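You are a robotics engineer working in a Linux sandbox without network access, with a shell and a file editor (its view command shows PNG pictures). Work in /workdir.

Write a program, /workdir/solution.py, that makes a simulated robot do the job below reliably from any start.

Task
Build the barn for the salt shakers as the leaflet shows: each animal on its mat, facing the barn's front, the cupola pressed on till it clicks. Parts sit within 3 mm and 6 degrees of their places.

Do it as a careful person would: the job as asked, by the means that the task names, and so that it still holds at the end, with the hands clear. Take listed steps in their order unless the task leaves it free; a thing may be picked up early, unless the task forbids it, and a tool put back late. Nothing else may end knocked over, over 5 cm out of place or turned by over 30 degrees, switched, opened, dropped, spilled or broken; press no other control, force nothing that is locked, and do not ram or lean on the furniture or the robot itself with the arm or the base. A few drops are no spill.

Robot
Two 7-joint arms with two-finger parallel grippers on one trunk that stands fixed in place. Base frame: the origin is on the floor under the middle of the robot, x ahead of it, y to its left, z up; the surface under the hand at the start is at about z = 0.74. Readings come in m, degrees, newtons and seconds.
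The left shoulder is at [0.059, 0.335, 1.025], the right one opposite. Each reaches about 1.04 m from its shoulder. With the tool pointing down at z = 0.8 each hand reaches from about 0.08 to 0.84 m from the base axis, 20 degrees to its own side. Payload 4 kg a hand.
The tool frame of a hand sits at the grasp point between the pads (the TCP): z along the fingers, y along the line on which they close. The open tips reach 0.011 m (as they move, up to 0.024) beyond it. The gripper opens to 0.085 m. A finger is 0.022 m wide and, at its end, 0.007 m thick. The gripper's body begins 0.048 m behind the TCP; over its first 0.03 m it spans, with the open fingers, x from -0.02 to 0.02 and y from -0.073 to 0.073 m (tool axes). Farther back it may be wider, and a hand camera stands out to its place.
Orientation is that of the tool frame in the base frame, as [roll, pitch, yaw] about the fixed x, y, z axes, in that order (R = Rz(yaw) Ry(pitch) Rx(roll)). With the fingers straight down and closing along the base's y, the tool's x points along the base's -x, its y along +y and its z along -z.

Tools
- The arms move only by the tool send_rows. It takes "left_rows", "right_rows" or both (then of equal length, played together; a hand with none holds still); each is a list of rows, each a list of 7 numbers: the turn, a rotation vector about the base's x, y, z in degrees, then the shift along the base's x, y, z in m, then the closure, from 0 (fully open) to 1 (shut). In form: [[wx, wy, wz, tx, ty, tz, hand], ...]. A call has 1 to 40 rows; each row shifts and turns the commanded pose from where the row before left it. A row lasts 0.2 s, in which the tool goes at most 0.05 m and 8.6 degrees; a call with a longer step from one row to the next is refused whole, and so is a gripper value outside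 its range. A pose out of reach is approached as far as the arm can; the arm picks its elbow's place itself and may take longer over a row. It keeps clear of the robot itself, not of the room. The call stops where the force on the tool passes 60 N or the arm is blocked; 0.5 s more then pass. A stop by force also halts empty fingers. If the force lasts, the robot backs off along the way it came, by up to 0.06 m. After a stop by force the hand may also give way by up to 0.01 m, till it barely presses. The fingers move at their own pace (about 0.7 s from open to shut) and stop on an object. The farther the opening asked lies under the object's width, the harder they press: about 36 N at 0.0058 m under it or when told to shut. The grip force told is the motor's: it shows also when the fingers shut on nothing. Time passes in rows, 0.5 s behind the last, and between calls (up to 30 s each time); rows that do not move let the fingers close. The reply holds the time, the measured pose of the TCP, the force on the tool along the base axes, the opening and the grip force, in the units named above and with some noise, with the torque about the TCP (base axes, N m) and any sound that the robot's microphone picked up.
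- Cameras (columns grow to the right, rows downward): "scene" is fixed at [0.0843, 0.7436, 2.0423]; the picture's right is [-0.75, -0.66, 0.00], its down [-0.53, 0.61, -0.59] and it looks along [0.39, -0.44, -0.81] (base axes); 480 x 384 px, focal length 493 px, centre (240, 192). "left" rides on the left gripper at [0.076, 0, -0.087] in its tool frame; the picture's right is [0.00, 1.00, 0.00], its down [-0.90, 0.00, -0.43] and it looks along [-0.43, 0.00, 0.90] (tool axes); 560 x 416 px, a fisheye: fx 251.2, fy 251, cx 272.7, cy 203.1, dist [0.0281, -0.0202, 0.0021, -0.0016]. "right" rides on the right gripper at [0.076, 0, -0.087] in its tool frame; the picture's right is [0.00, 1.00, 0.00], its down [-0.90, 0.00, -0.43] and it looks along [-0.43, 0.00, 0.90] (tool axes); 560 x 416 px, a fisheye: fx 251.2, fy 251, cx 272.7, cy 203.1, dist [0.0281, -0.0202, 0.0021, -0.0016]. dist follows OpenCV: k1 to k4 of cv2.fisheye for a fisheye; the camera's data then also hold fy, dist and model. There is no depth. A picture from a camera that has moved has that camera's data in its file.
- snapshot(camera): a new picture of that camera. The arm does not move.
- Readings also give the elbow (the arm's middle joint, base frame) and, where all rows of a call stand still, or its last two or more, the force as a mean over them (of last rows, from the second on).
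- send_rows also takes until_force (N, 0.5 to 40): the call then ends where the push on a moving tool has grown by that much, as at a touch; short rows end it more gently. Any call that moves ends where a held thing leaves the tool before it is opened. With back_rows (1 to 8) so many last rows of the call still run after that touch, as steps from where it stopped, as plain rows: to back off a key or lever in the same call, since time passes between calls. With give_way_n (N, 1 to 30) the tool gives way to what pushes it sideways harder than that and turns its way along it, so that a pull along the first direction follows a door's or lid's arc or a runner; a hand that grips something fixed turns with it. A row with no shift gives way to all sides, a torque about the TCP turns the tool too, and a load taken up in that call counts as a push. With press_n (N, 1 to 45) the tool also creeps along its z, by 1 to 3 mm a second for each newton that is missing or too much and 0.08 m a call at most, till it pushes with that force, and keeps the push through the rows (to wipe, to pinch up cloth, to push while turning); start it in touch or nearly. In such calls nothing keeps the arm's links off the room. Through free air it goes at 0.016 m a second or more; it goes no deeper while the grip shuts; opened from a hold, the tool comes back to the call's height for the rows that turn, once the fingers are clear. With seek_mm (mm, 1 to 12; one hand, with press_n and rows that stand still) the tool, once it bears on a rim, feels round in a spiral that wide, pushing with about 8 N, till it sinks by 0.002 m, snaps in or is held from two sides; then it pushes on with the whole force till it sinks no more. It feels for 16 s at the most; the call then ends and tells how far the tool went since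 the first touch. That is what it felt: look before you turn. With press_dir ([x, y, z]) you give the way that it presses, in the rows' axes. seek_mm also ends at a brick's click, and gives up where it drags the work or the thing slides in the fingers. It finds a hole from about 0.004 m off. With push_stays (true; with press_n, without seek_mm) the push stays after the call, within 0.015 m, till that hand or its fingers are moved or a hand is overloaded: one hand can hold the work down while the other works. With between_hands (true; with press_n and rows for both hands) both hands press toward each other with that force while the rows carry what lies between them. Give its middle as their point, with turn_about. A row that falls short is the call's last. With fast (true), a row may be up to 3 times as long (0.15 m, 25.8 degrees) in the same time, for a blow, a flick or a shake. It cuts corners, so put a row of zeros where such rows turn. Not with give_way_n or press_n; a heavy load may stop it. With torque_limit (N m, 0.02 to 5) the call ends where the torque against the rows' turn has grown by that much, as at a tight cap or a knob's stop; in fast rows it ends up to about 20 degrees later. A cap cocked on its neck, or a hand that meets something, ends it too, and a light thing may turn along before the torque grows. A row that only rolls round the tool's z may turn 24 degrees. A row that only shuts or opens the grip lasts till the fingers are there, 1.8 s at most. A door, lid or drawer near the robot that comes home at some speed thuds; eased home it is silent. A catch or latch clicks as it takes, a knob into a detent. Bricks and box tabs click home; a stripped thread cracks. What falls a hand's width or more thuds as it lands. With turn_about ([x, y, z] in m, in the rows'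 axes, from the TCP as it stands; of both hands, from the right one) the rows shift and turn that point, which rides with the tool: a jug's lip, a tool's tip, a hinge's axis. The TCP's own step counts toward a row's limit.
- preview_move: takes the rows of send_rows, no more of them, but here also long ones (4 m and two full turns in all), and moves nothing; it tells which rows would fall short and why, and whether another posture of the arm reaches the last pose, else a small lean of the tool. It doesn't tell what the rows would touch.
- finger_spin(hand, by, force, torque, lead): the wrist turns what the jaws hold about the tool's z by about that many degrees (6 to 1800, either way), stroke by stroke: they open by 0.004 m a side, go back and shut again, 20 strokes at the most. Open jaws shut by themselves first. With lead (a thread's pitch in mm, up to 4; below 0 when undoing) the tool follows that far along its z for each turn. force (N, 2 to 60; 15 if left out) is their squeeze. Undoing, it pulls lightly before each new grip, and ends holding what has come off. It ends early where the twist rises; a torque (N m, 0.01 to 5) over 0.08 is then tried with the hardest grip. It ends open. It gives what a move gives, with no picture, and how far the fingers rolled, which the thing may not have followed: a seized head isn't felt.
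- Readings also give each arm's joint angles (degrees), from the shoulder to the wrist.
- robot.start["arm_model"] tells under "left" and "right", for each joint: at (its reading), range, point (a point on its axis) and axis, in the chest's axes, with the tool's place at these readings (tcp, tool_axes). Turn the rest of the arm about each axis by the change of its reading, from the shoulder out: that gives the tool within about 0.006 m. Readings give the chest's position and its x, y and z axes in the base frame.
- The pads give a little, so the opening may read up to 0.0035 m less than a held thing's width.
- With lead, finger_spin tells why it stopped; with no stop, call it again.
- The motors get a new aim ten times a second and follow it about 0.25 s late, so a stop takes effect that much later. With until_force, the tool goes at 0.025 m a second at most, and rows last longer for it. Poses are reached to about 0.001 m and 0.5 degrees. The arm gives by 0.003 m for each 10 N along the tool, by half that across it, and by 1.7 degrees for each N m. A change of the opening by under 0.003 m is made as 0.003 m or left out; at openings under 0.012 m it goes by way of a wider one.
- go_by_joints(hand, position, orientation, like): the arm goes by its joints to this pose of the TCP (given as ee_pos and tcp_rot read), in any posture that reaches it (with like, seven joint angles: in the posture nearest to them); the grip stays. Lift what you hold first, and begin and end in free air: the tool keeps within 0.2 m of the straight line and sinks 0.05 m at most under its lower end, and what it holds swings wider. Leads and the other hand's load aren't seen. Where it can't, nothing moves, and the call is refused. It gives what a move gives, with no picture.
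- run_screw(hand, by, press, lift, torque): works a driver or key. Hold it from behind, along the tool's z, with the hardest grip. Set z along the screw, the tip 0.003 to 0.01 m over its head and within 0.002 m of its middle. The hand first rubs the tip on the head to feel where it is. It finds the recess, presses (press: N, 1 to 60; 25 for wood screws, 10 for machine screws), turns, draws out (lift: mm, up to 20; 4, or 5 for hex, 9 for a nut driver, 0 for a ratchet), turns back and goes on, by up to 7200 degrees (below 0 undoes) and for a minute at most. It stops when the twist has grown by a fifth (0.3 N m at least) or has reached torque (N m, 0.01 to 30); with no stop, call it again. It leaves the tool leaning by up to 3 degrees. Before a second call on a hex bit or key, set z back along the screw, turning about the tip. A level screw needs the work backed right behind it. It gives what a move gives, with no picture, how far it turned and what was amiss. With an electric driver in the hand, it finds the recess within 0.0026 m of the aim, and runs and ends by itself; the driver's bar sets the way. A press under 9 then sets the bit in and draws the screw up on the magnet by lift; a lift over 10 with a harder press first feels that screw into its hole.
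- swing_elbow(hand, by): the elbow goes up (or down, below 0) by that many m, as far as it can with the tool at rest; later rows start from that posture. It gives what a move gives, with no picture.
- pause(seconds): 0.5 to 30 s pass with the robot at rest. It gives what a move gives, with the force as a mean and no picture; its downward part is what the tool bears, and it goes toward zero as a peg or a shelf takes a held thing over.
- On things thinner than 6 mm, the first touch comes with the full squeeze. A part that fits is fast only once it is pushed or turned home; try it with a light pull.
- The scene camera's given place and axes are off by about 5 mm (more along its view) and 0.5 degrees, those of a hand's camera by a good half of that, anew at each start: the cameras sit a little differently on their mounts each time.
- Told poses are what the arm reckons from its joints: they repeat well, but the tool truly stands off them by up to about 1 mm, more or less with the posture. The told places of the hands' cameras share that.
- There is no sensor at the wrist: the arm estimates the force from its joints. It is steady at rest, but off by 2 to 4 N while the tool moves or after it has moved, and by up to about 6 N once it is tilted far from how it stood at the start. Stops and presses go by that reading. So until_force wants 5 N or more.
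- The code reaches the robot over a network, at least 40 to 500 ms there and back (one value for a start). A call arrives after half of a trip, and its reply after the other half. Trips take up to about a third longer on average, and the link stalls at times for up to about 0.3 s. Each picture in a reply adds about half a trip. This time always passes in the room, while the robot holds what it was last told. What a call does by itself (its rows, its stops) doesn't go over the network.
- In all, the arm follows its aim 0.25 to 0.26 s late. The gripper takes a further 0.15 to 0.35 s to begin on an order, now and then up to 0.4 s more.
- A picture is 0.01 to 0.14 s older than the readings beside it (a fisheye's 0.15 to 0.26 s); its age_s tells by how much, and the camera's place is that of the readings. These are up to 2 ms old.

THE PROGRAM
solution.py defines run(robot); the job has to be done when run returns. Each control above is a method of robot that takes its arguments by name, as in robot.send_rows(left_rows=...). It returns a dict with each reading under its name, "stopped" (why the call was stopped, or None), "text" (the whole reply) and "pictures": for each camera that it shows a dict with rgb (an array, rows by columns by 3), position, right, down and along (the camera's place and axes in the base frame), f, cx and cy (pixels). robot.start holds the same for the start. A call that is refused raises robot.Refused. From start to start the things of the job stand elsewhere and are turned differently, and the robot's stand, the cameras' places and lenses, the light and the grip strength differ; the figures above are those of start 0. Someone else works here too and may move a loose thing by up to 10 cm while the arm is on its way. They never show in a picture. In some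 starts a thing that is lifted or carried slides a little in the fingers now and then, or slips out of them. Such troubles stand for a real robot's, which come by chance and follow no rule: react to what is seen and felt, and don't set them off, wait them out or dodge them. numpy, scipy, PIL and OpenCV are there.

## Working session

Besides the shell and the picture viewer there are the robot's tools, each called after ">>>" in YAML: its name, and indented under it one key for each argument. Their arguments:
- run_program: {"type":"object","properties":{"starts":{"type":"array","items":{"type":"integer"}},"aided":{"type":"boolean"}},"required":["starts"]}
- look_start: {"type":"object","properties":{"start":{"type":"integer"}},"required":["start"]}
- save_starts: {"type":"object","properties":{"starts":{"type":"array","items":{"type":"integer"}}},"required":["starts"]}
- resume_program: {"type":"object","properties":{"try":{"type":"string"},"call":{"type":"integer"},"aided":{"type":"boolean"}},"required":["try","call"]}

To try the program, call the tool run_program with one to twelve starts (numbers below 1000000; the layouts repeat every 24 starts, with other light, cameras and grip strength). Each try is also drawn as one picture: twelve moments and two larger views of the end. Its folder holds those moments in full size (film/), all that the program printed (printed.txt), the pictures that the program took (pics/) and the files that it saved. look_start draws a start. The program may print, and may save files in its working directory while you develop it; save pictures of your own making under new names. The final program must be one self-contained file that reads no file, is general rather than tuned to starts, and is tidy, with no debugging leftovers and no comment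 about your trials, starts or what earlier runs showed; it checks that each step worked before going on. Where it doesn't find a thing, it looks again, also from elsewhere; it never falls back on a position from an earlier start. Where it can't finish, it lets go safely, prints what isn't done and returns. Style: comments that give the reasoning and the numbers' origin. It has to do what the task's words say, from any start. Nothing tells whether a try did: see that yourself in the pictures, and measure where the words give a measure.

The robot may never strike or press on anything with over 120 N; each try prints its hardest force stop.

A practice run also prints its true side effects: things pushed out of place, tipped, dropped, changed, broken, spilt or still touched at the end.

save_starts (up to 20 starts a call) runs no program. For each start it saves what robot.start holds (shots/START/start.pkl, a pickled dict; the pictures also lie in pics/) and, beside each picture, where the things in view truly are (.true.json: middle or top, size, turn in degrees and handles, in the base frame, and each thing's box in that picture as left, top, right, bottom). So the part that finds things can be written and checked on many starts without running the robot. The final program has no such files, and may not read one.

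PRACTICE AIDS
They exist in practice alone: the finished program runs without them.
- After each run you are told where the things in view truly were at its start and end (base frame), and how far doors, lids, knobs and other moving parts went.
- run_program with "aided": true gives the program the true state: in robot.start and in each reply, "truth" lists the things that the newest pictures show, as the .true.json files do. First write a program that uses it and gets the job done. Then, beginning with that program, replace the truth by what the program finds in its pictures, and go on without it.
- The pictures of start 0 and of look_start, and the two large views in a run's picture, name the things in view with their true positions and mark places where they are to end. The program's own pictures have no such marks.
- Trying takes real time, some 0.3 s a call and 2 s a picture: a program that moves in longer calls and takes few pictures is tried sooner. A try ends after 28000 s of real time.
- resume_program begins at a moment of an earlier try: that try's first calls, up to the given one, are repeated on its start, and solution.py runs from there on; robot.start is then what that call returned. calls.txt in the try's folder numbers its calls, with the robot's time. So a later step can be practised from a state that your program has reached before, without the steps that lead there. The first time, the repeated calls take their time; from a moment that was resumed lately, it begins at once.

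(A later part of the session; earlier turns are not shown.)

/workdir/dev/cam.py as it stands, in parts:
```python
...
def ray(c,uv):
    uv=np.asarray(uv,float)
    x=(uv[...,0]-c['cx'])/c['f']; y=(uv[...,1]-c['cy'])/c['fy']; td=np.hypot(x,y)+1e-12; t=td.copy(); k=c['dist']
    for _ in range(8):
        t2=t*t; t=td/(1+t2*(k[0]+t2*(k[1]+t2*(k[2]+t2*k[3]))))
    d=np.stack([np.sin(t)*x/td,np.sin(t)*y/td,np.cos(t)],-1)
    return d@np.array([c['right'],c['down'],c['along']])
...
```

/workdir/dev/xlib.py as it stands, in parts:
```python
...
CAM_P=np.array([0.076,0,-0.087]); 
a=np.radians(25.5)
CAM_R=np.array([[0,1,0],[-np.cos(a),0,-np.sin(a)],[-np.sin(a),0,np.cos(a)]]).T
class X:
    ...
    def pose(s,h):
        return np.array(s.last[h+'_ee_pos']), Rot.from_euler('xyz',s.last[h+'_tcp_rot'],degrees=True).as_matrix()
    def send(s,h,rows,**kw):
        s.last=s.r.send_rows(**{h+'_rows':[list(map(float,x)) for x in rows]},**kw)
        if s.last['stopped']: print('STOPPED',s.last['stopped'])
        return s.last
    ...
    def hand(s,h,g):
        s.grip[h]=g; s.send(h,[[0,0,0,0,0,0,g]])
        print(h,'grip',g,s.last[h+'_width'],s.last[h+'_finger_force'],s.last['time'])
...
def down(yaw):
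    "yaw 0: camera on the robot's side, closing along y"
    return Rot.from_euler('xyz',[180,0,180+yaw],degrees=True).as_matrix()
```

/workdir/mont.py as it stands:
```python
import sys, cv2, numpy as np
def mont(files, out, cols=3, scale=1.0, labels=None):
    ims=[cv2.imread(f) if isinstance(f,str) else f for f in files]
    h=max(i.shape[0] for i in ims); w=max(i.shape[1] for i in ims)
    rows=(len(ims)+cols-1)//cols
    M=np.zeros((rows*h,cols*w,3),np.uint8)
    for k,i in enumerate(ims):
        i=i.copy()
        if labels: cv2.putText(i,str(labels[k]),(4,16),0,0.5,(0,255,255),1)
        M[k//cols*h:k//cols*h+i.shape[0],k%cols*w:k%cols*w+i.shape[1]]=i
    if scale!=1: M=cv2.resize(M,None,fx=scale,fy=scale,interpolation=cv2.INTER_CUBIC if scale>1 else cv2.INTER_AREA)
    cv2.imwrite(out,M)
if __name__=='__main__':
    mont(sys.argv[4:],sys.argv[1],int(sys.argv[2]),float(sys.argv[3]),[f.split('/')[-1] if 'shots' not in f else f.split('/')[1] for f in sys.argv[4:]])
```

View /workdir/v/a.png

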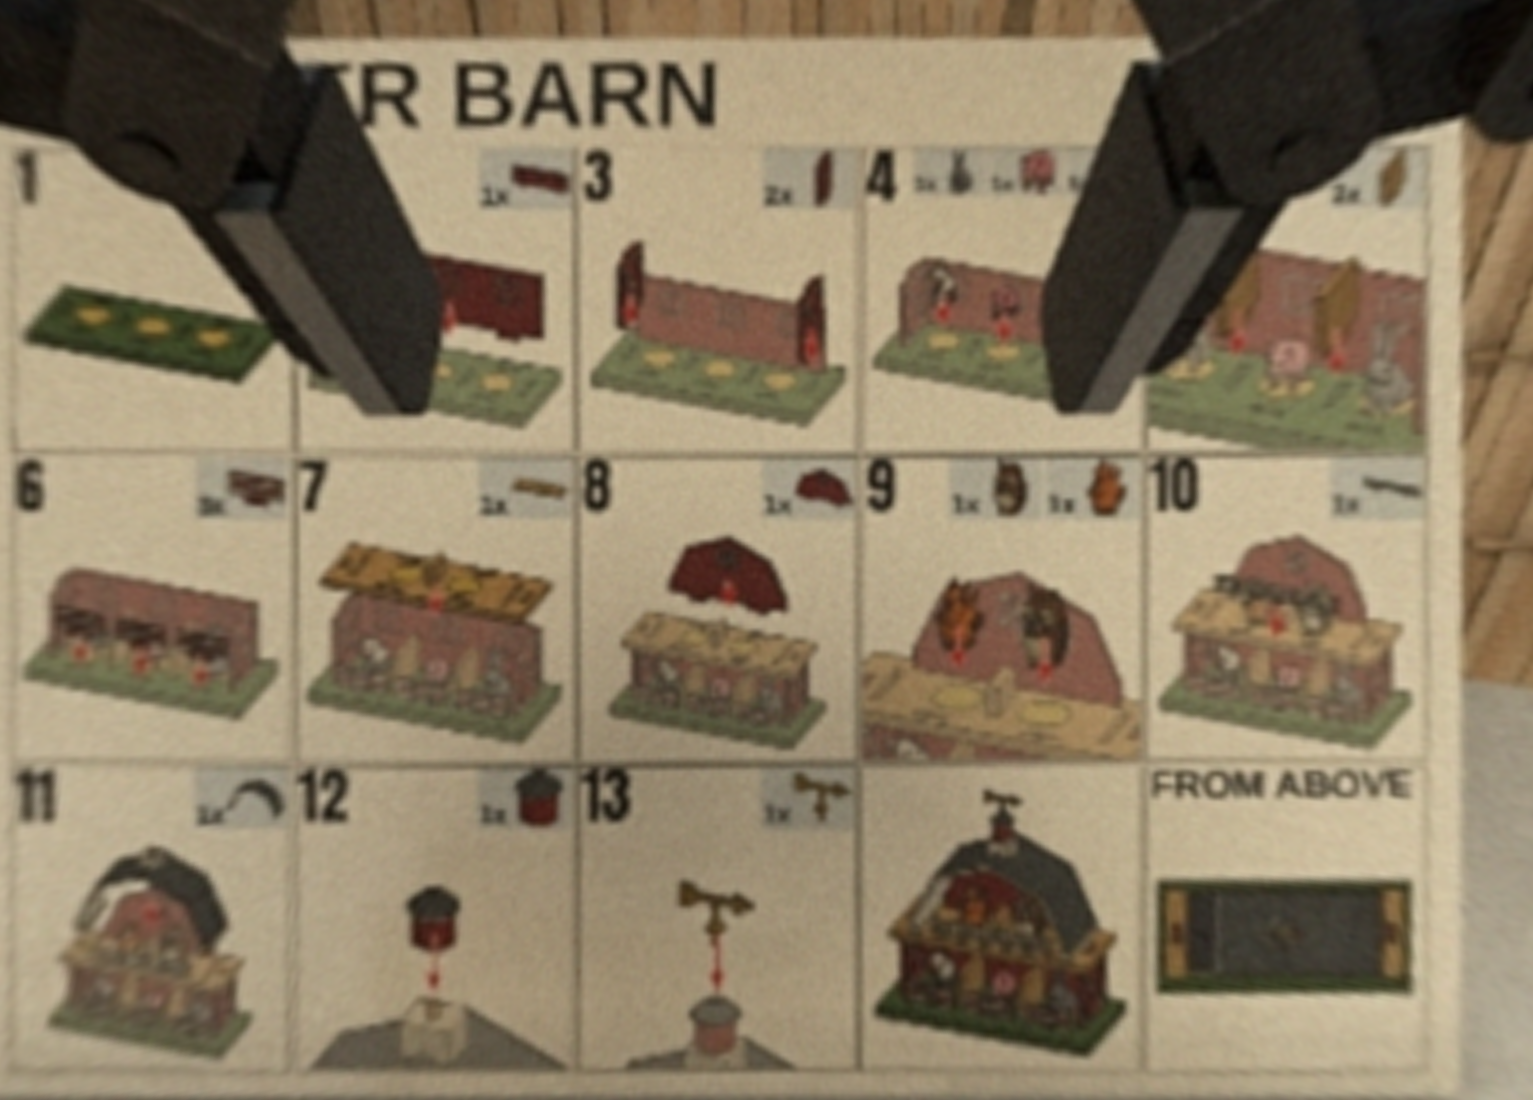

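View /workdir/v/b.png

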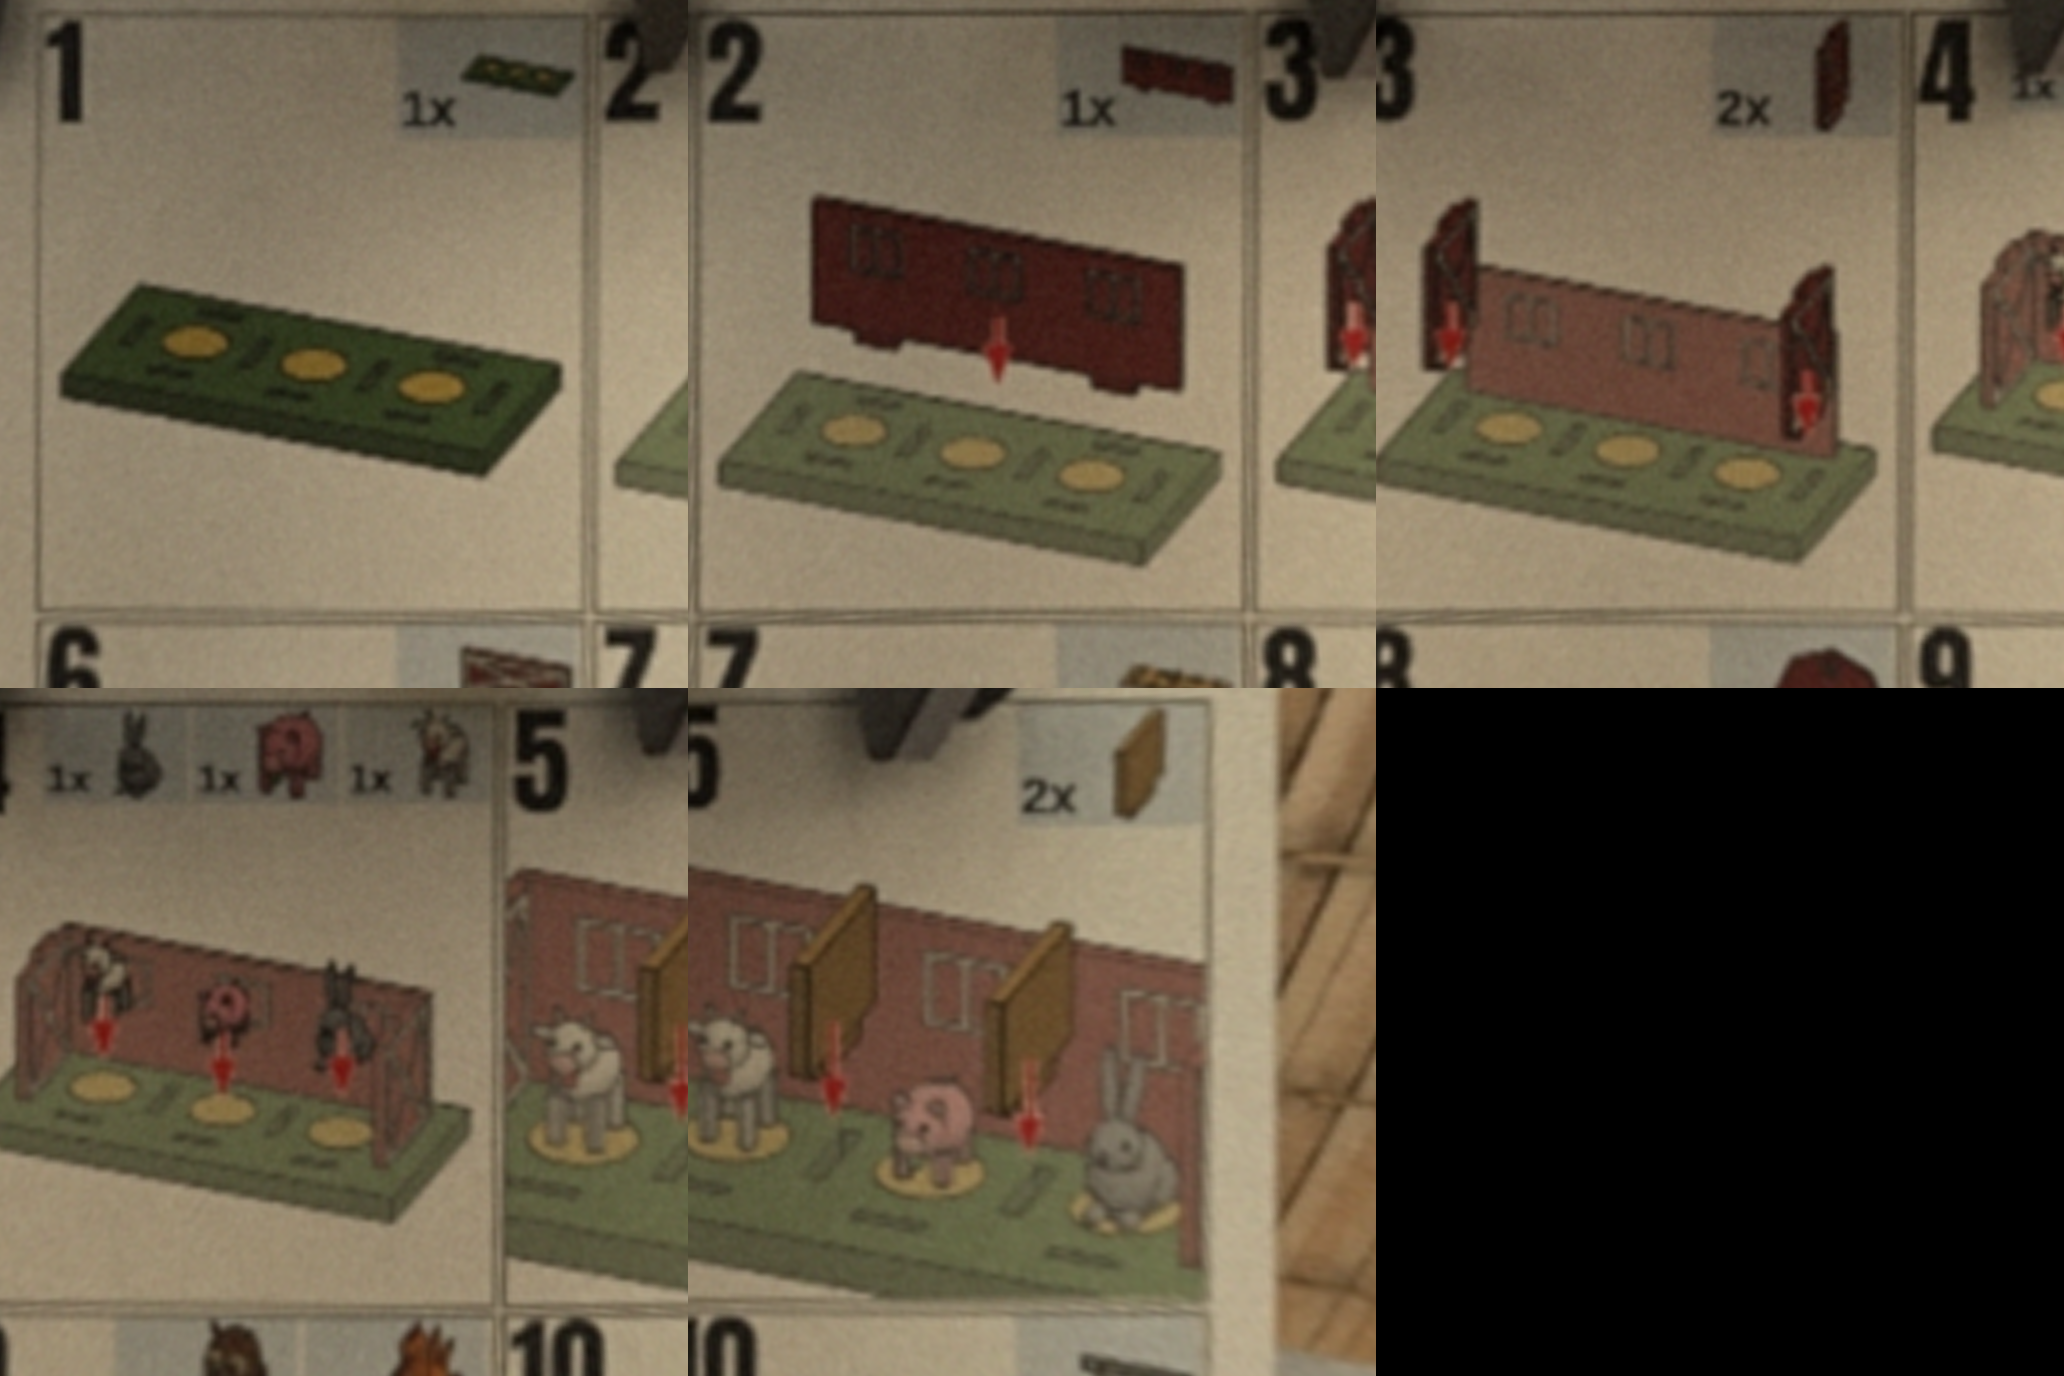

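View /workdir/v/c.png

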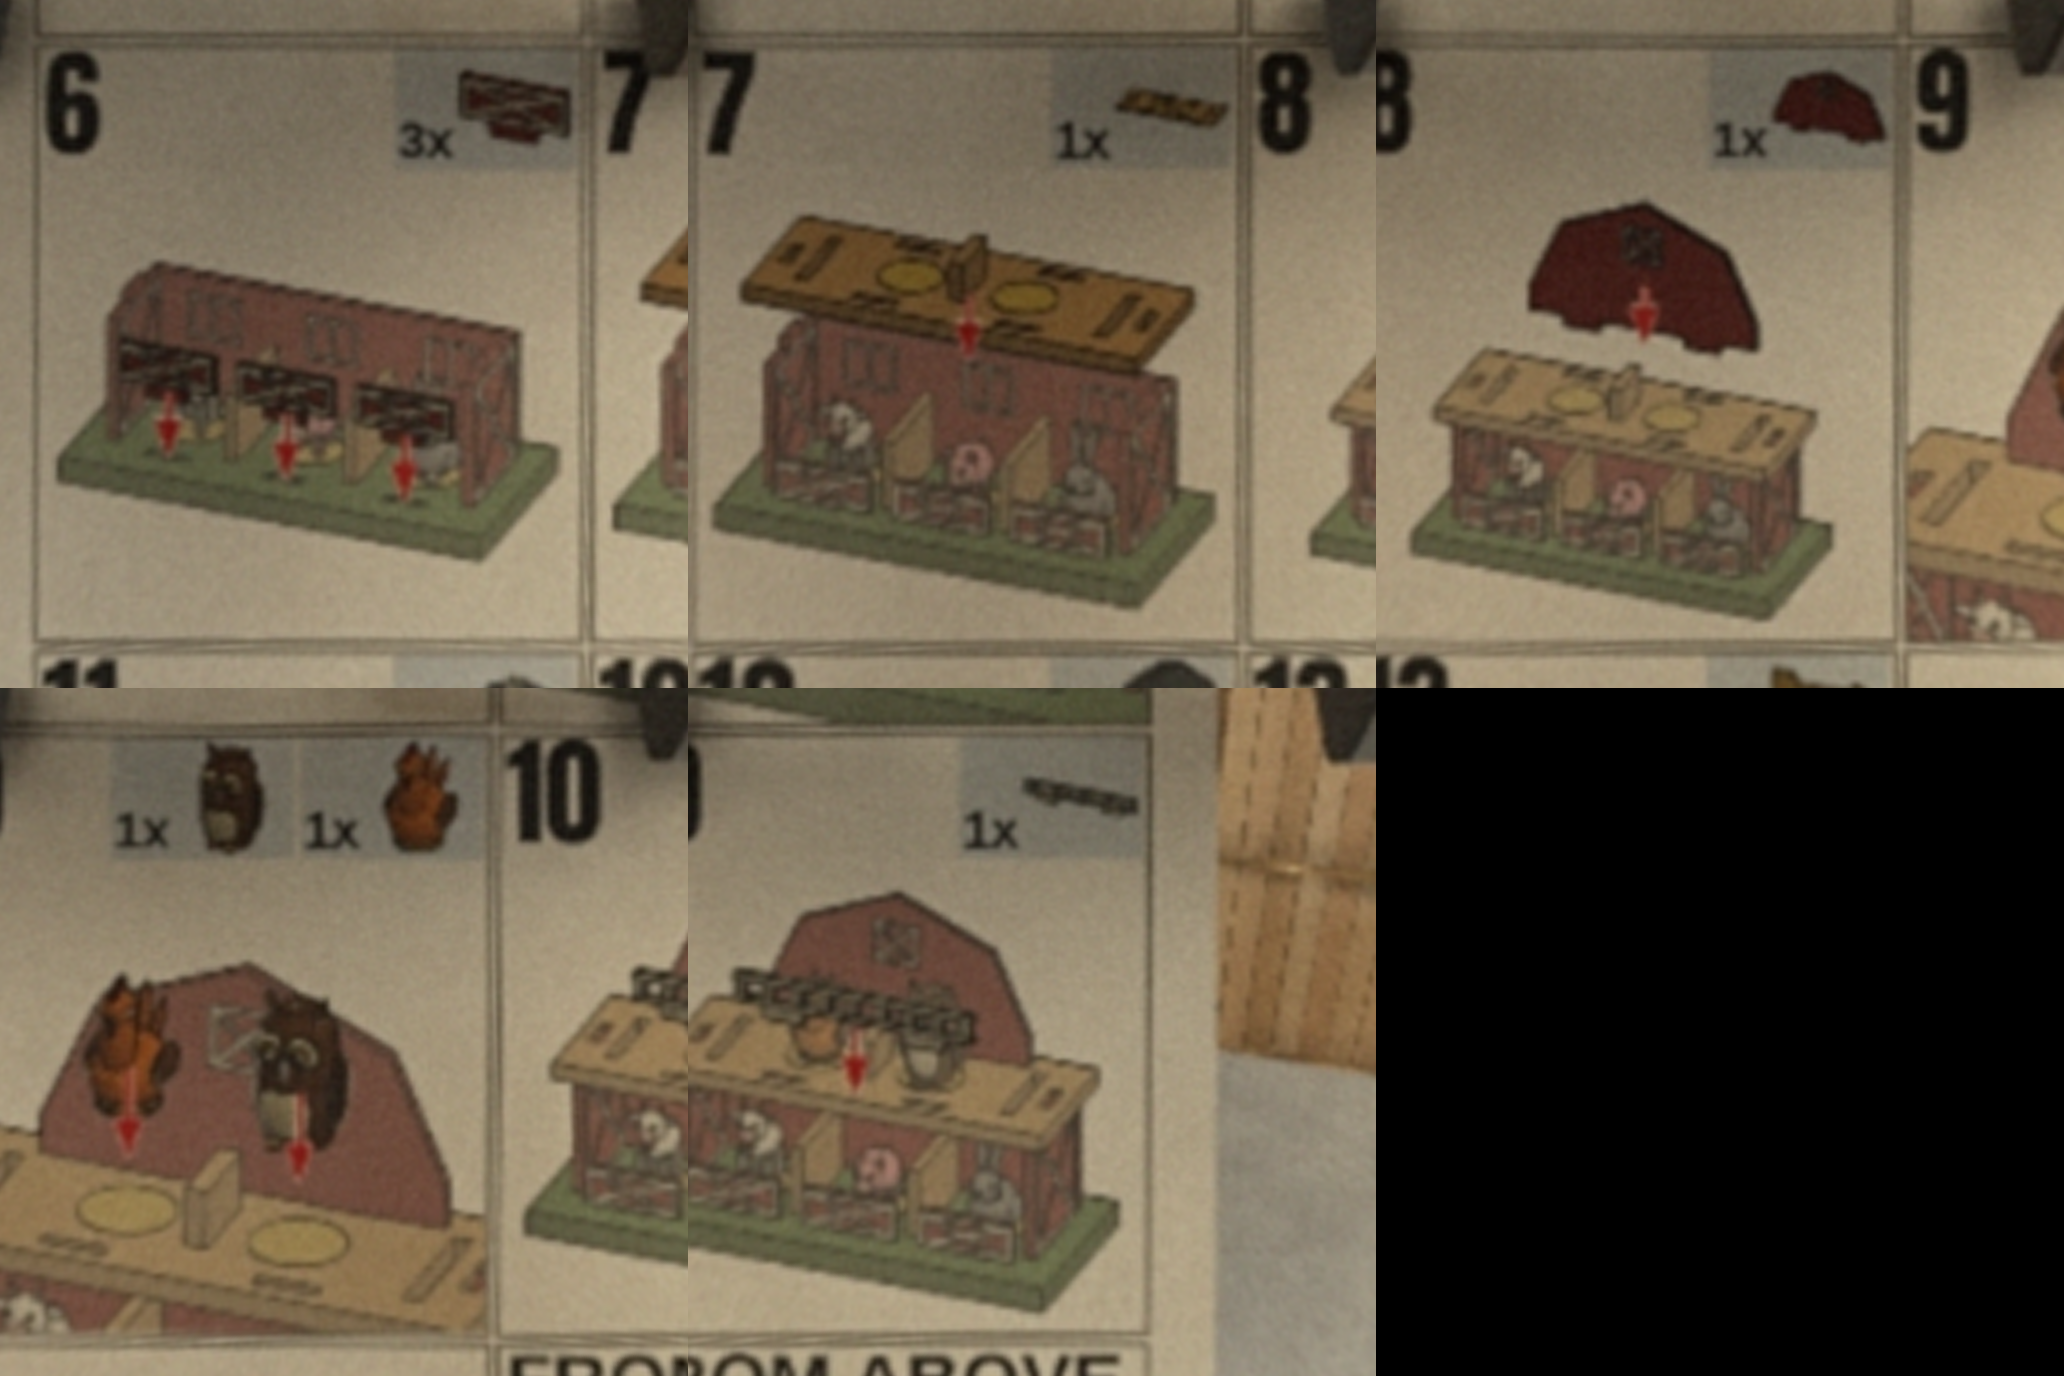

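View /workdir/v/d.png

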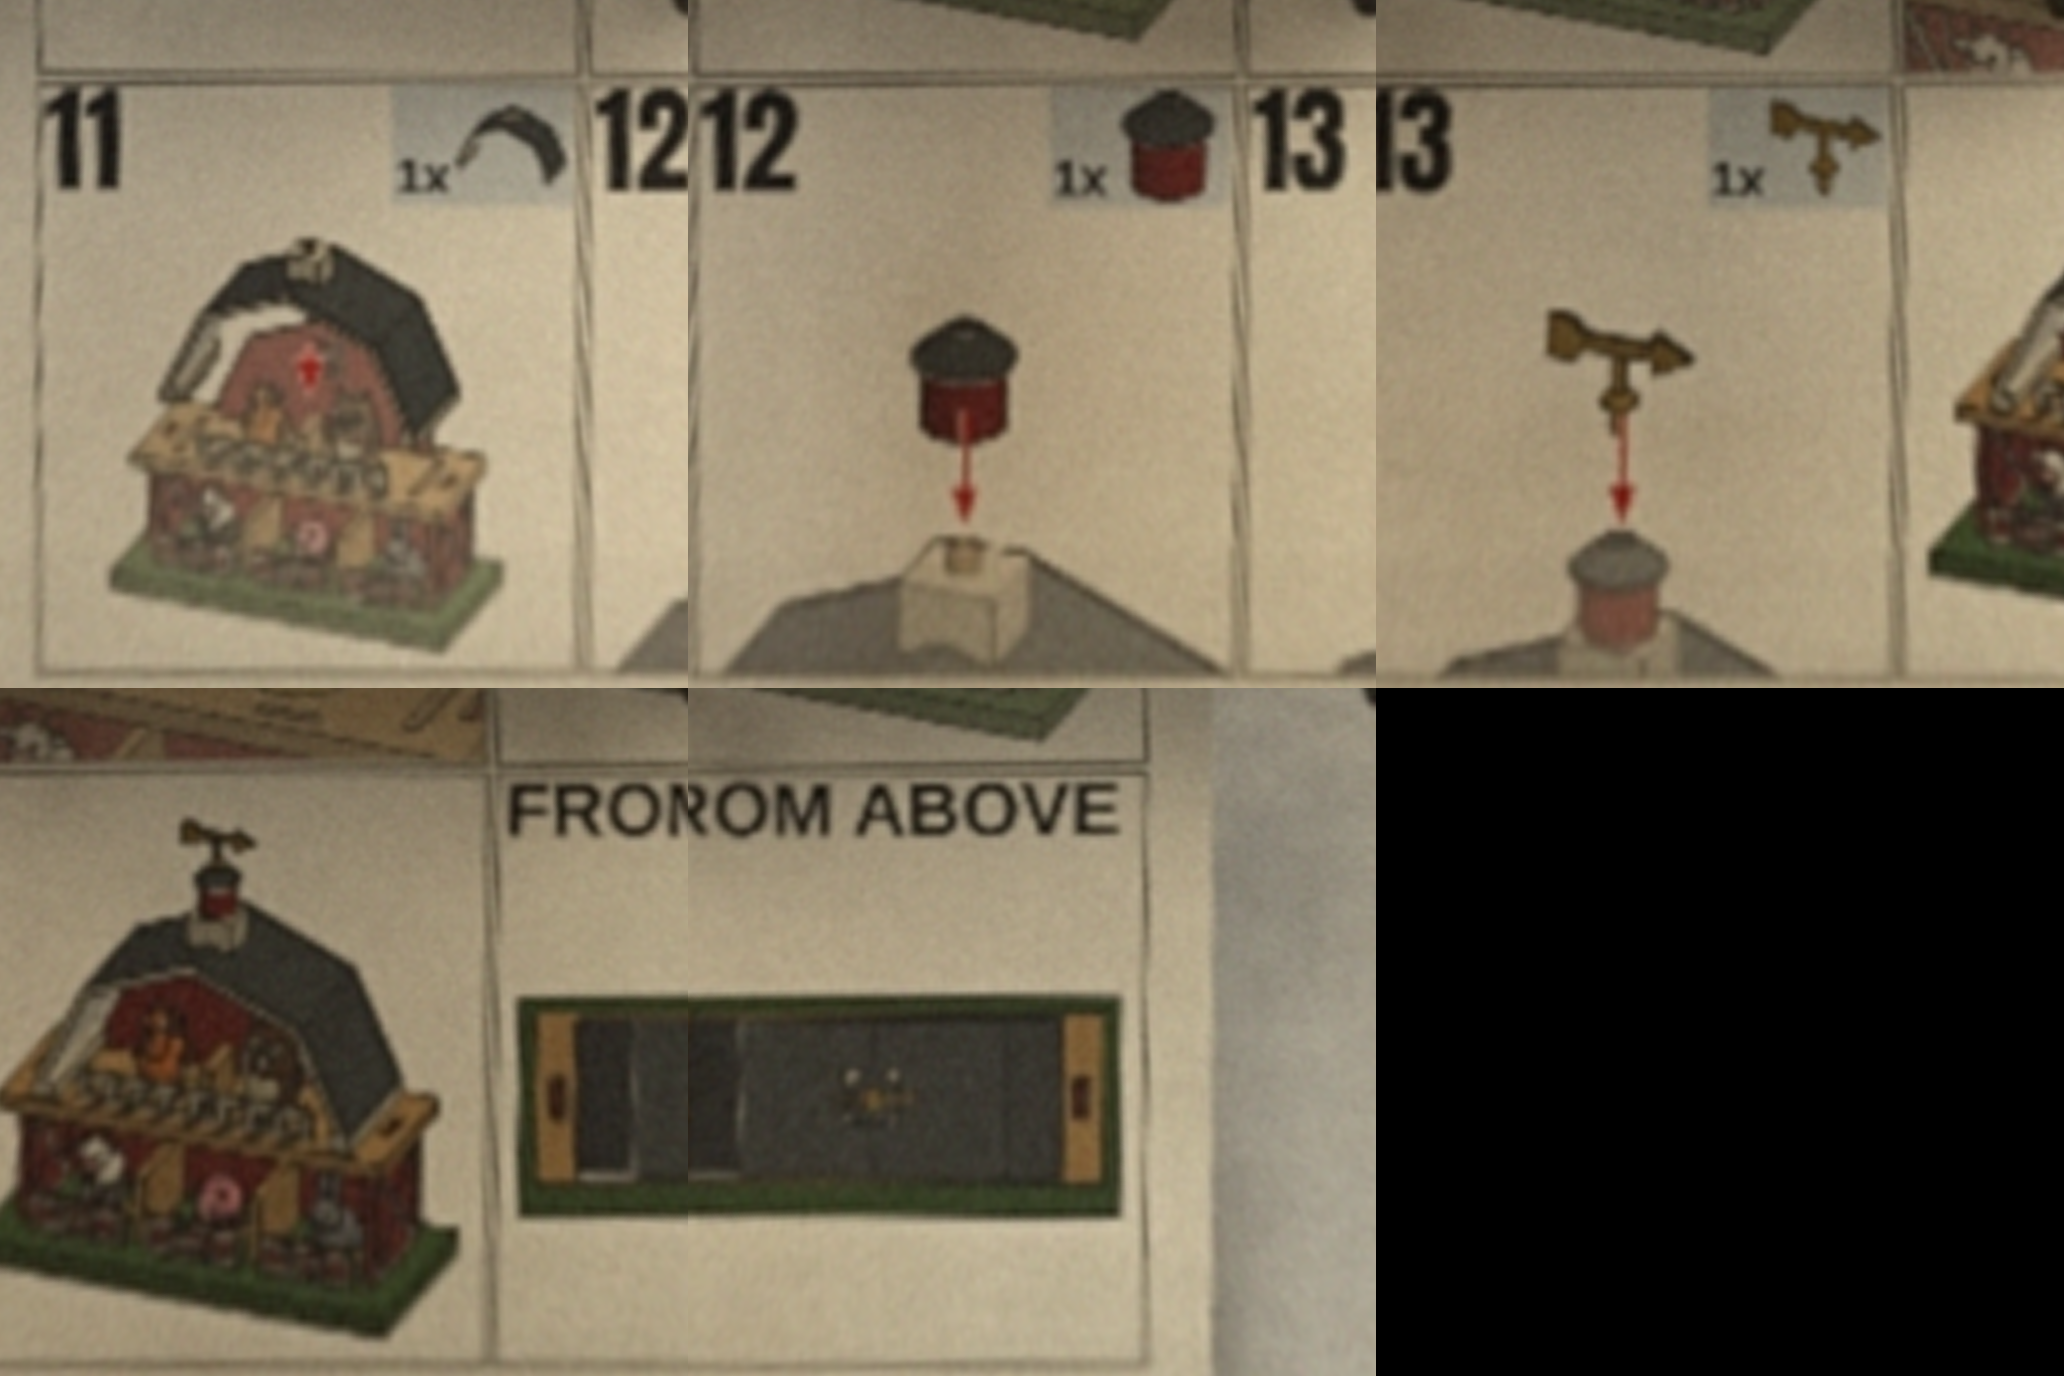

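```bash
cd /workdir
cat > t.py <<'EOF'
import sys; sys.path.insert(0,'dev')
from cam import *
from mont import mont
for s in range(40):
    S=pickle.load(open(f'shots/{s}/start.pkl','rb'))
    o=[]
    for h in ('left','right'):
        c=S['pictures'][h]; g=cv2.cvtColor(c['rgb'],cv2.COLOR_RGB2GRAY).astype(np.float32)
        gs=cv2.GaussianBlur(g,(0,0),2)
        m=lambda g: np.hypot(cv2.Sobel(g,-1,1,0),cv2.Sobel(g,-1,0,1))[230:340,150:420]
        p=np.array(S[h+'_ee_pos'])
        o.append(f"{h} sharp {np.percentile(m(g),99)/np.percentile(m(gs),99):.2f} mean {g[50:230,150:420].mean():.0f} noise {np.std((g-gs)[375:410,240:320]):.1f} f {c['f']} {c['fy']} c {c['cx']},{c['cy']} {c['dist'][:2]} off {np.round(c['position']-p,4)} al {c['along']}")
    if s<26: print(s,'|'.join(o) if s<4 else '|'.join(x[:38] for x in o))
ims=[pickle.load(open(f'shots/{s}/start.pkl','rb'))['pictures']['right']['rgb'][...,::-1] for s in range(12,24)]
mont(ims,'v/a.png',4,0.85,list(range(12,24)))
EOF
python3 t.py
```

```text
0 left sharp 2.08 mean 138 noise 1.8 f 251.2 251.0 c 272.7,203.1 [ 0.0281 -0.0202] off [-0.0764  0.0001  0.0869] al [ 0.4299  0.002  -0.9029]|right sharp 1.77 mean 141 noise 1.1 f 251.2 251.0 c 272.7,203.1 [ 0.0281 -0.0202] off [-0.0762  0.0002  0.087 ] al [ 4.307e-01  9.000e-04 -9.025e-01]
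1 left sharp 2.26 mean 145 noise 1.8 f 251.2 251.0 c 272.7,203.1 [ 0.0281 -0.0202] off [-0.0764 -0.0005  0.0868] al [ 0.4294 -0.0011 -0.9032]|right sharp 2.25 mean 149 noise 2.0 f 251.2 251.0 c 272.7,203.1 [ 0.0281 -0.0202] off [-0.0762  0.      0.087 ] al [ 4.291e-01 -2.000e-04 -9.033e-01]
2 left sharp 2.19 mean 115 noise 1.1 f 251.2 251.0 c 272.7,203.1 [ 0.0281 -0.0202] off [-0.0764  0.0009  0.0867] al [ 4.339e-01  6.000e-04 -9.010e-01]|right sharp 2.10 mean 125 noise 1.0 f 251.2 251.0 c 272.7,203.1 [ 0.0281 -0.0202] off [-0.0764  0.      0.0871] al [ 4.341e-01  4.000e-04 -9.009e-01]
3 left sharp 2.27 mean 137 noise 1.6 f 251.2 251.0 c 272.7,203.1 [ 0.0281 -0.0202] off [-0.0758 -0.0002  0.0869] al [ 4.315e-01  3.000e-04 -9.021e-01]|right sharp 2.55 mean 167 noise 1.1 f 251.2 251.0 c 272.7,203.1 [ 0.0281 -0.0202] off [-0.0766 -0.0002  0.0869] al [ 0.4325 -0.0015 -0.9016]
4 left sharp 2.19 mean 156 noise 1.4 f 2|right sharp 2.06 mean 182 noise 1.8 f 
5 left sharp 2.27 mean 139 noise 1.5 f 2|right sharp 2.08 mean 171 noise 1.0 f 
6 left sharp 2.16 mean 175 noise 1.0 f 2|right sharp 2.24 mean 172 noise 2.4 f 
7 left sharp 1.94 mean 134 noise 0.6 f 2|right sharp 2.38 mean 132 noise 0.9 f 
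8 left sharp 2.37 mean 127 noise 1.3 f 2|right sharp 2.10 mean 144 noise 0.9 f 
9 left sharp 2.51 mean 167 noise 0.7 f 2|right sharp 2.25 mean 145 noise 1.2 f 
10 left sharp 1.90 mean 158 noise 1.5 f 2|right sharp 2.03 mean 176 noise 1.4 f 
11 left sharp 1.93 mean 165 noise 0.7 f 2|right sharp 2.34 mean 185 noise 1.0 f 
12 left sharp 2.76 mean 154 noise 1.8 f 2|right sharp 1.81 mean 182 noise 1.0 f 
13 left sharp 2.29 mean 143 noise 1.8 f 2|right sharp 2.38 mean 165 noise 1.2 f 
14 left sharp 2.38 mean 159 noise 1.2 f 2|right sharp 2.03 mean 160 noise 1.7 f 
15 left sharp 2.51 mean 110 noise 1.1 f 2|right sharp 2.50 mean 153 noise 1.1 f 
16 left sharp 2.41 mean 86 noise 1.7 f 25|right sharp 2.15 mean 157 noise 1.5 f 
17 left sharp 2.65 mean 150 noise 2.2 f 2|right sharp 2.36 mean 161 noise 1.6 f 
18 left sharp 1.87 mean 116 noise 1.6 f 2|right sharp 2.56 mean 145 noise 1.4 f 
19 left sharp 2.23 mean 152 noise 0.7 f 2|right sharp 2.11 mean 155 noise 1.5 f 
20 left sharp 1.79 mean 141 noise 1.8 f 2|right sharp 2.36 mean 139 noise 1.1 f 
21 left sharp 1.94 mean 144 noise 0.7 f 2|right sharp 2.20 mean 145 noise 4.3 f 
22 left sharp 1.99 mean 143 noise 1.3 f 2|right sharp 2.26 mean 118 noise 2.0 f 
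23 left sharp 2.61 mean 149 noise 1.4 f 2|right sharp 2.09 mean 171 noise 0.7 f 
24 left sharp 2.28 mean 117 noise 1.1 f 2|right sharp 2.25 mean 148 noise 1.4 f 
25 left sharp 2.39 mean 165 noise 2.1 f 2|right sharp 2.25 mean 145 noise 1.8 f 
```

View /workdir/v/a.png

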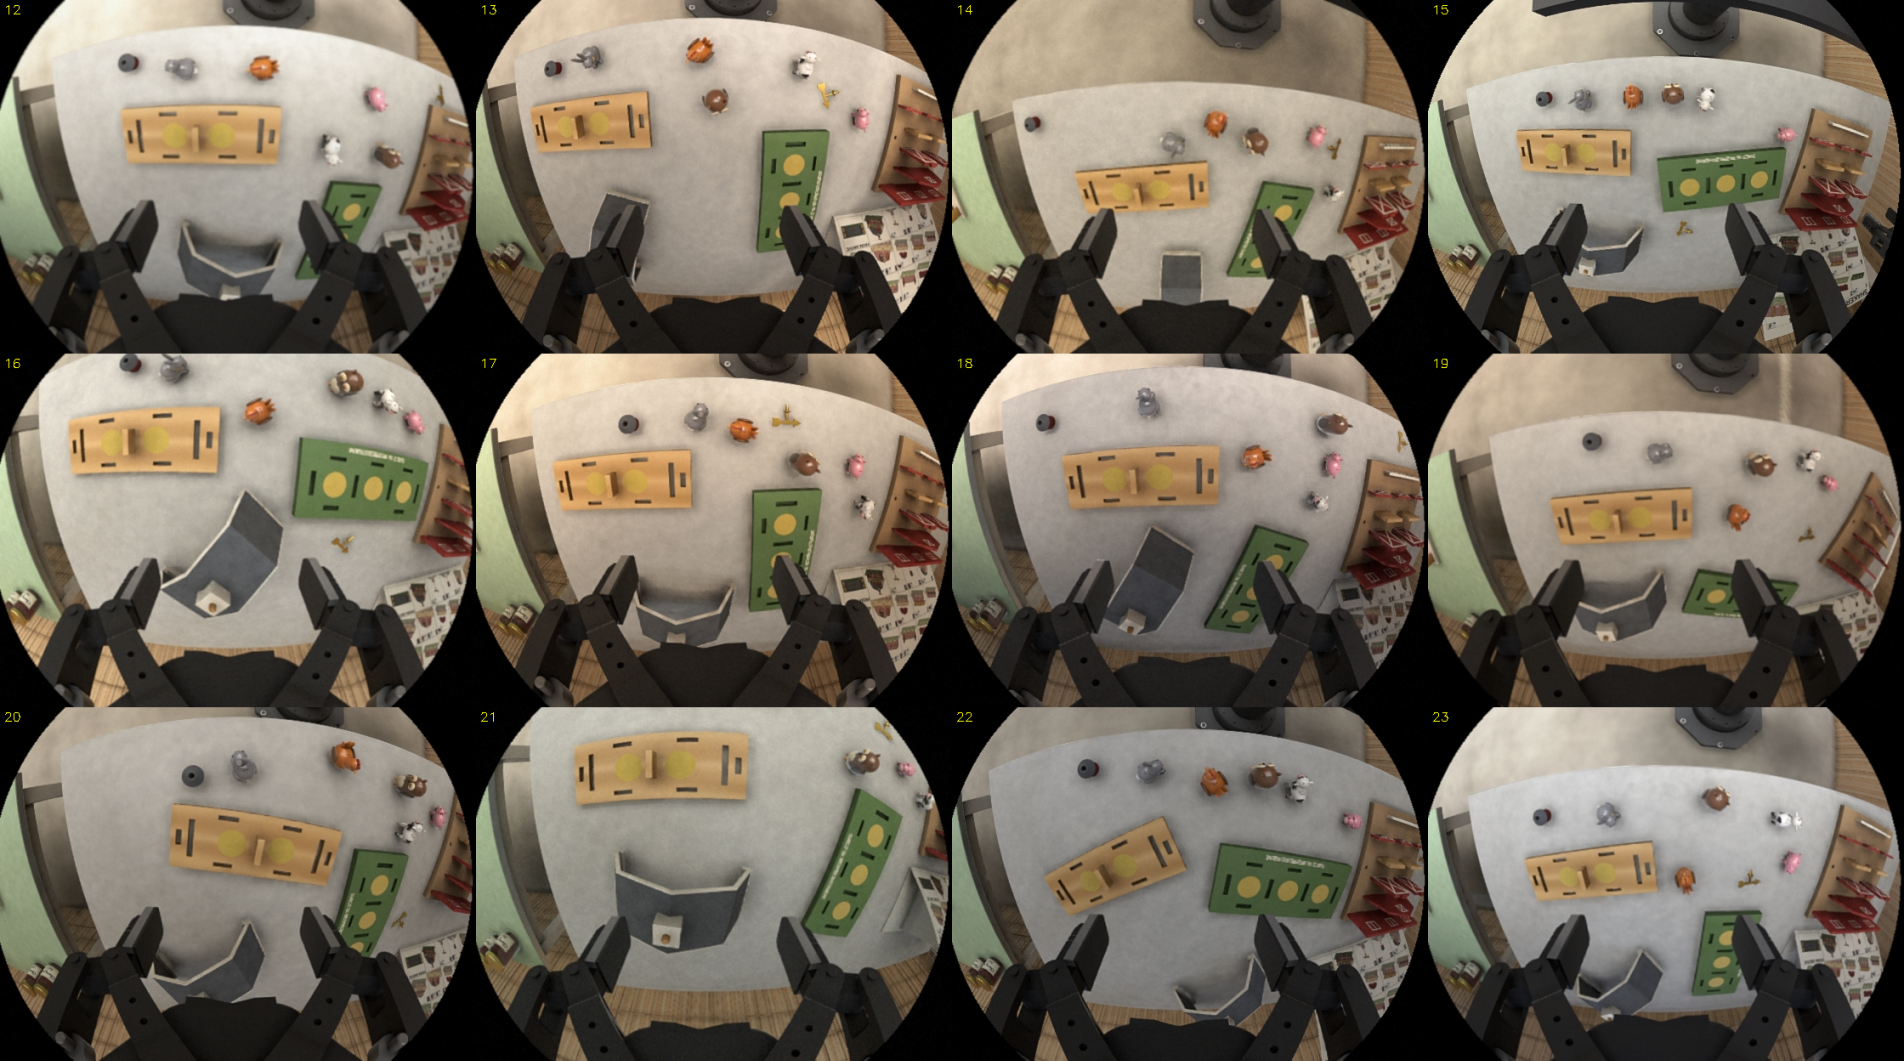

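```bash
cd /workdir; cat >> dev/xlib.py <<'EOF'
def ori(yaw,lean=0,side=0):
    return (Rot.from_euler('z',yaw,degrees=True)*Rot.from_euler('y',-lean,degrees=True)*Rot.from_euler('x',side,degrees=True)).as_matrix()@down(0)
class Y(X):
    def __init__(s,robot):
        super().__init__(robot); s.ang={'left':np.zeros(3),'right':np.zeros(3)}
    def go(s,h,p,yaw=None,lean=0,side=0,about=None,step=0.04,**kw):
        "about: interpolate the offset from this point in the yawed frame"
        p0,R0=s.pose(h); a0=s.ang[h]; a1=np.array([a0[0] if yaw is None else yaw,lean,side],float); p=np.array(p,float)
        n=int(max(1,np.ceil(np.linalg.norm(p-p0)/step),np.ceil(np.linalg.norm(a1-a0)/7.5)))
        rows=[];pp,Rp=p0,R0
        for i in range(1,n+1):
            t=i/n; a=a0+(a1-a0)*t; R=ori(*a); q=p0+(p-p0)*t
            if about is not None:
                Z=lambda y:Rot.from_euler('z',y,degrees=True).as_matrix()
                q=about+Z(a[0])@((1-t)*Z(-a0[0])@(p0-about)+t*Z(-a1[0])@(p-about))
            rows.append([*Rot.from_matrix(R@Rp.T).as_rotvec(degrees=True),*(q-pp),s.grip[h]]); pp,Rp=q,R
        while rows:
            s.send(h,rows[:40],**kw); rows=rows[40:]
            if s.last['stopped']: break
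        s.ang[h]=a1
        p1,R1=s.pose(h)
        print(h,np.round(p,3),a1,'err',np.round((p1-p)*1e3,1),np.round(Rot.from_matrix(R1@Rp.T).as_rotvec(degrees=True),1),'q',s.last[h+'_joint angles'],'F',s.last[h+'_ft_force'],'t',s.last['time'])
    def view(s,h,T,yaw,lean,dist,off=0,tag='',orbit=True):
        "target off degrees above the optical axis (away from the fingers)"
        R=ori(yaw,lean); T=np.array(T,float)
        d=R@CAM_R@np.array([0,-np.sin(np.radians(off)),np.cos(np.radians(off))])
        s.go(h,T-d*dist-R@CAM_P,yaw,lean,about=T if orbit else None); return s.snap(h,tag)
    def snap(s,h,tag=''):
        r=s.r.snapshot(camera=h); r=s.r.snapshot(camera=h) if False else r
        if h+'_ee_pos' in r: s.last=r
        d=dict(r['pictures'][h]); d['tag']=tag; d['hand']=h
        d['pose']=s.pose(h); d['width']=s.last[h+'_width']; d['truth']=r.get('truth'); d['q']=s.last[h+'_joint angles']
        s.log.append(d)
        return d
    def save(s): pickle.dump(s.log,open('shots.pkl','wb'))
EOF
cat > t.py <<'EOF'
import sys; sys.path.insert(0,'dev')
from cam import *
S=pickle.load(open(f'shots/15/start.pkl','rb')); c=S['pictures']['right']
for n,uv in dict(cup=(136,116),rab=(180,117),hen=(241,113),owl=(288,110),cow=(327,116)).items():
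    d=ray(c,uv); print(n,c['position']+d*(0.765-c['position'][2])/d[2])
print(S['text'])
EOF
python3 t.py
```

```text
cup [ 0.36497787 -0.43060613  0.765     ]
rab [ 0.37484592 -0.3473737   0.765     ]
hen [ 0.3738978 -0.2455192  0.765    ]
owl [ 0.36973933 -0.17155957  0.765     ]
cow [ 0.37759811 -0.10893849  0.765     ]
time: 0.0
left_ee_pos: [0.5092, 0.1892, 0.9996]
left_tcp_rot: [-180.0, 0.1, 180.0]
left_ft_force: [0.0, 0.0, 0.0]
left_ft_torque: [0.0, 0.0, 0.0]
left_width: 0.0851
left_finger_force: 0.1
left_joint angles: [-9.0, 30.3, -42.7, 83.2, 20.8, 74.6, 144.7]
left_elbow: [0.2651, 0.3699, 1.3901]
right_ee_pos: [0.4159, -0.196, 1.0808]
right_tcp_rot: [180.0, 0.0, -180.0]
right_ft_force: [0.0, 0.0, 0.0]
right_ft_torque: [0.0, 0.0, 0.0]
right_width: 0.0851
right_finger_force: 0.1
right_joint angles: [-29.1, 22.3, -71.2, 88.0, 21.1, 84.8, 137.3]
right_elbow: [0.1901, -0.4128, 1.4159]
chest position: [0.0001, 0.0, 1.025]
chest axes: [[1.0, -0.0002, 0.0], [0.0002, 1.0, 0.0], [0.0, 0.0, 1.0]]
```

```bash
cd /workdir; cat > dev/x2.py <<'EOF'
def run(robot):
    x=Y(robot)
    x.go('right',[0.45,-0.47,1.1],0)
    B=np.array([0.56,-0.045,0.756]); ex=np.array([np.cos(np.radians(-84)),np.sin(np.radians(-84)),0])
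    h='left'
    x.view(h,B,0,0,0.27,10,'base',orbit=False)
    for yaw in (0,60,120,180,240,300): x.view(h,B,yaw,0,0.21,12,'base')
    for k in (-0.1,0,0.1): x.view(h,B+ex*k,186,0,0.16,22,'base')
    for k in (0.085,0,-0.1): x.view(h,B+ex*k,6,0,0.16,22,'base')
    x.view(h,B,6,25,0.25,12,'base')
    x.go(h,[0.55,0.1,0.97],0)
    K=np.array([0.56,0.28,0.79])
    x.view(h,K,-6,0,0.27,10,'rack',orbit=False)
    for dx in (-0.1,0,0.1):
        for dy in (-0.06,0.06): x.go(h,[0.6+dx,0.28+dy,0.92],-6); x.snap(h,'rack')
    for dy in (0.07,0,-0.07):
        x.view(h,[0.64,0.275+dy,0.81],-6,25,0.22,18,'rack',orbit=False)
    x.view(h,[0.5,0.29,0.78],-6,25,0.22,18,'rack',orbit=False)
    x.view(h,[0.41,0.29,0.76],-6,25,0.18,12,'rack',orbit=False)
    x.go(h,[0.56,0.28,0.95],0)
    for yaw in (84,130,174,220,264): 
        x.view(h,K,yaw,10,0.26,14,'rack')
        if yaw in (84,264):
            for dx in (-0.1,0.06): x.view(h,K+[dx,0,0],yaw,10,0.24,14,'rack')
    x.go(h,[0.5,0.45,1.1],0)
    x.save()
    h='right'
    F=np.array([0.49,-0.392,0.752]); ex=np.array([np.cos(np.radians(87)),np.sin(np.radians(87)),0])
    x.view(h,F,0,0,0.25,12,'loft',orbit=False)
    for k in (-0.1,0,0.1): x.view(h,F+ex*k,-3,0,0.16,22,'loft')
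    x.view(h,F,-3,20,0.22,15,'loft')
    x.go(h,[0.5,-0.392,0.95],0)
    for yaw in (-60,-120,-183,-240,-300): x.view(h,F,yaw,0,0.22,12,'loft')
    x.go(h,[0.55,-0.36,1.0],0)
    G=np.array([0.707,-0.353,0.84])
    x.view(h,G,-13,35,0.27,12,'roof',orbit=False)
    x.view(h,G,-13,15,0.25,12,'roof')
    x.view(h,G+[0,0,0.05],-13,10,0.17,12,'roof')
    for yaw,lean in ((-60,10),(-103,0),(-150,-10),(-193,-15),(-240,-10),(-283,0)): x.view(h,G,yaw,lean,0.24,8,'roof')
    x.go(h,[0.6,-0.2,1.0],-270)
    V=np.array([0.712,-0.127,0.745])
    x.view(h,V,-270,0,0.25,22,'vane',orbit=False)
    for yaw,lean in ((-270,0),(-225,0),(-180,0),(-135,0),(-90,0),(-45,5),(0,10)): x.view(h,V,yaw,lean,0.155,14,'vane')
    x.go(h,[0.6,-0.2,1.0],0)
    x.go(h,[0.70,-0.15,0.84],0,0)
    for g in (0,0.25,0.5,0.75,0.9,1): x.hand(h,g); x.snap(h,'fing')
    x.save()
EOF
cat dev/xlib.py dev/x2.py > solution.py
```

```text
(no output)
```

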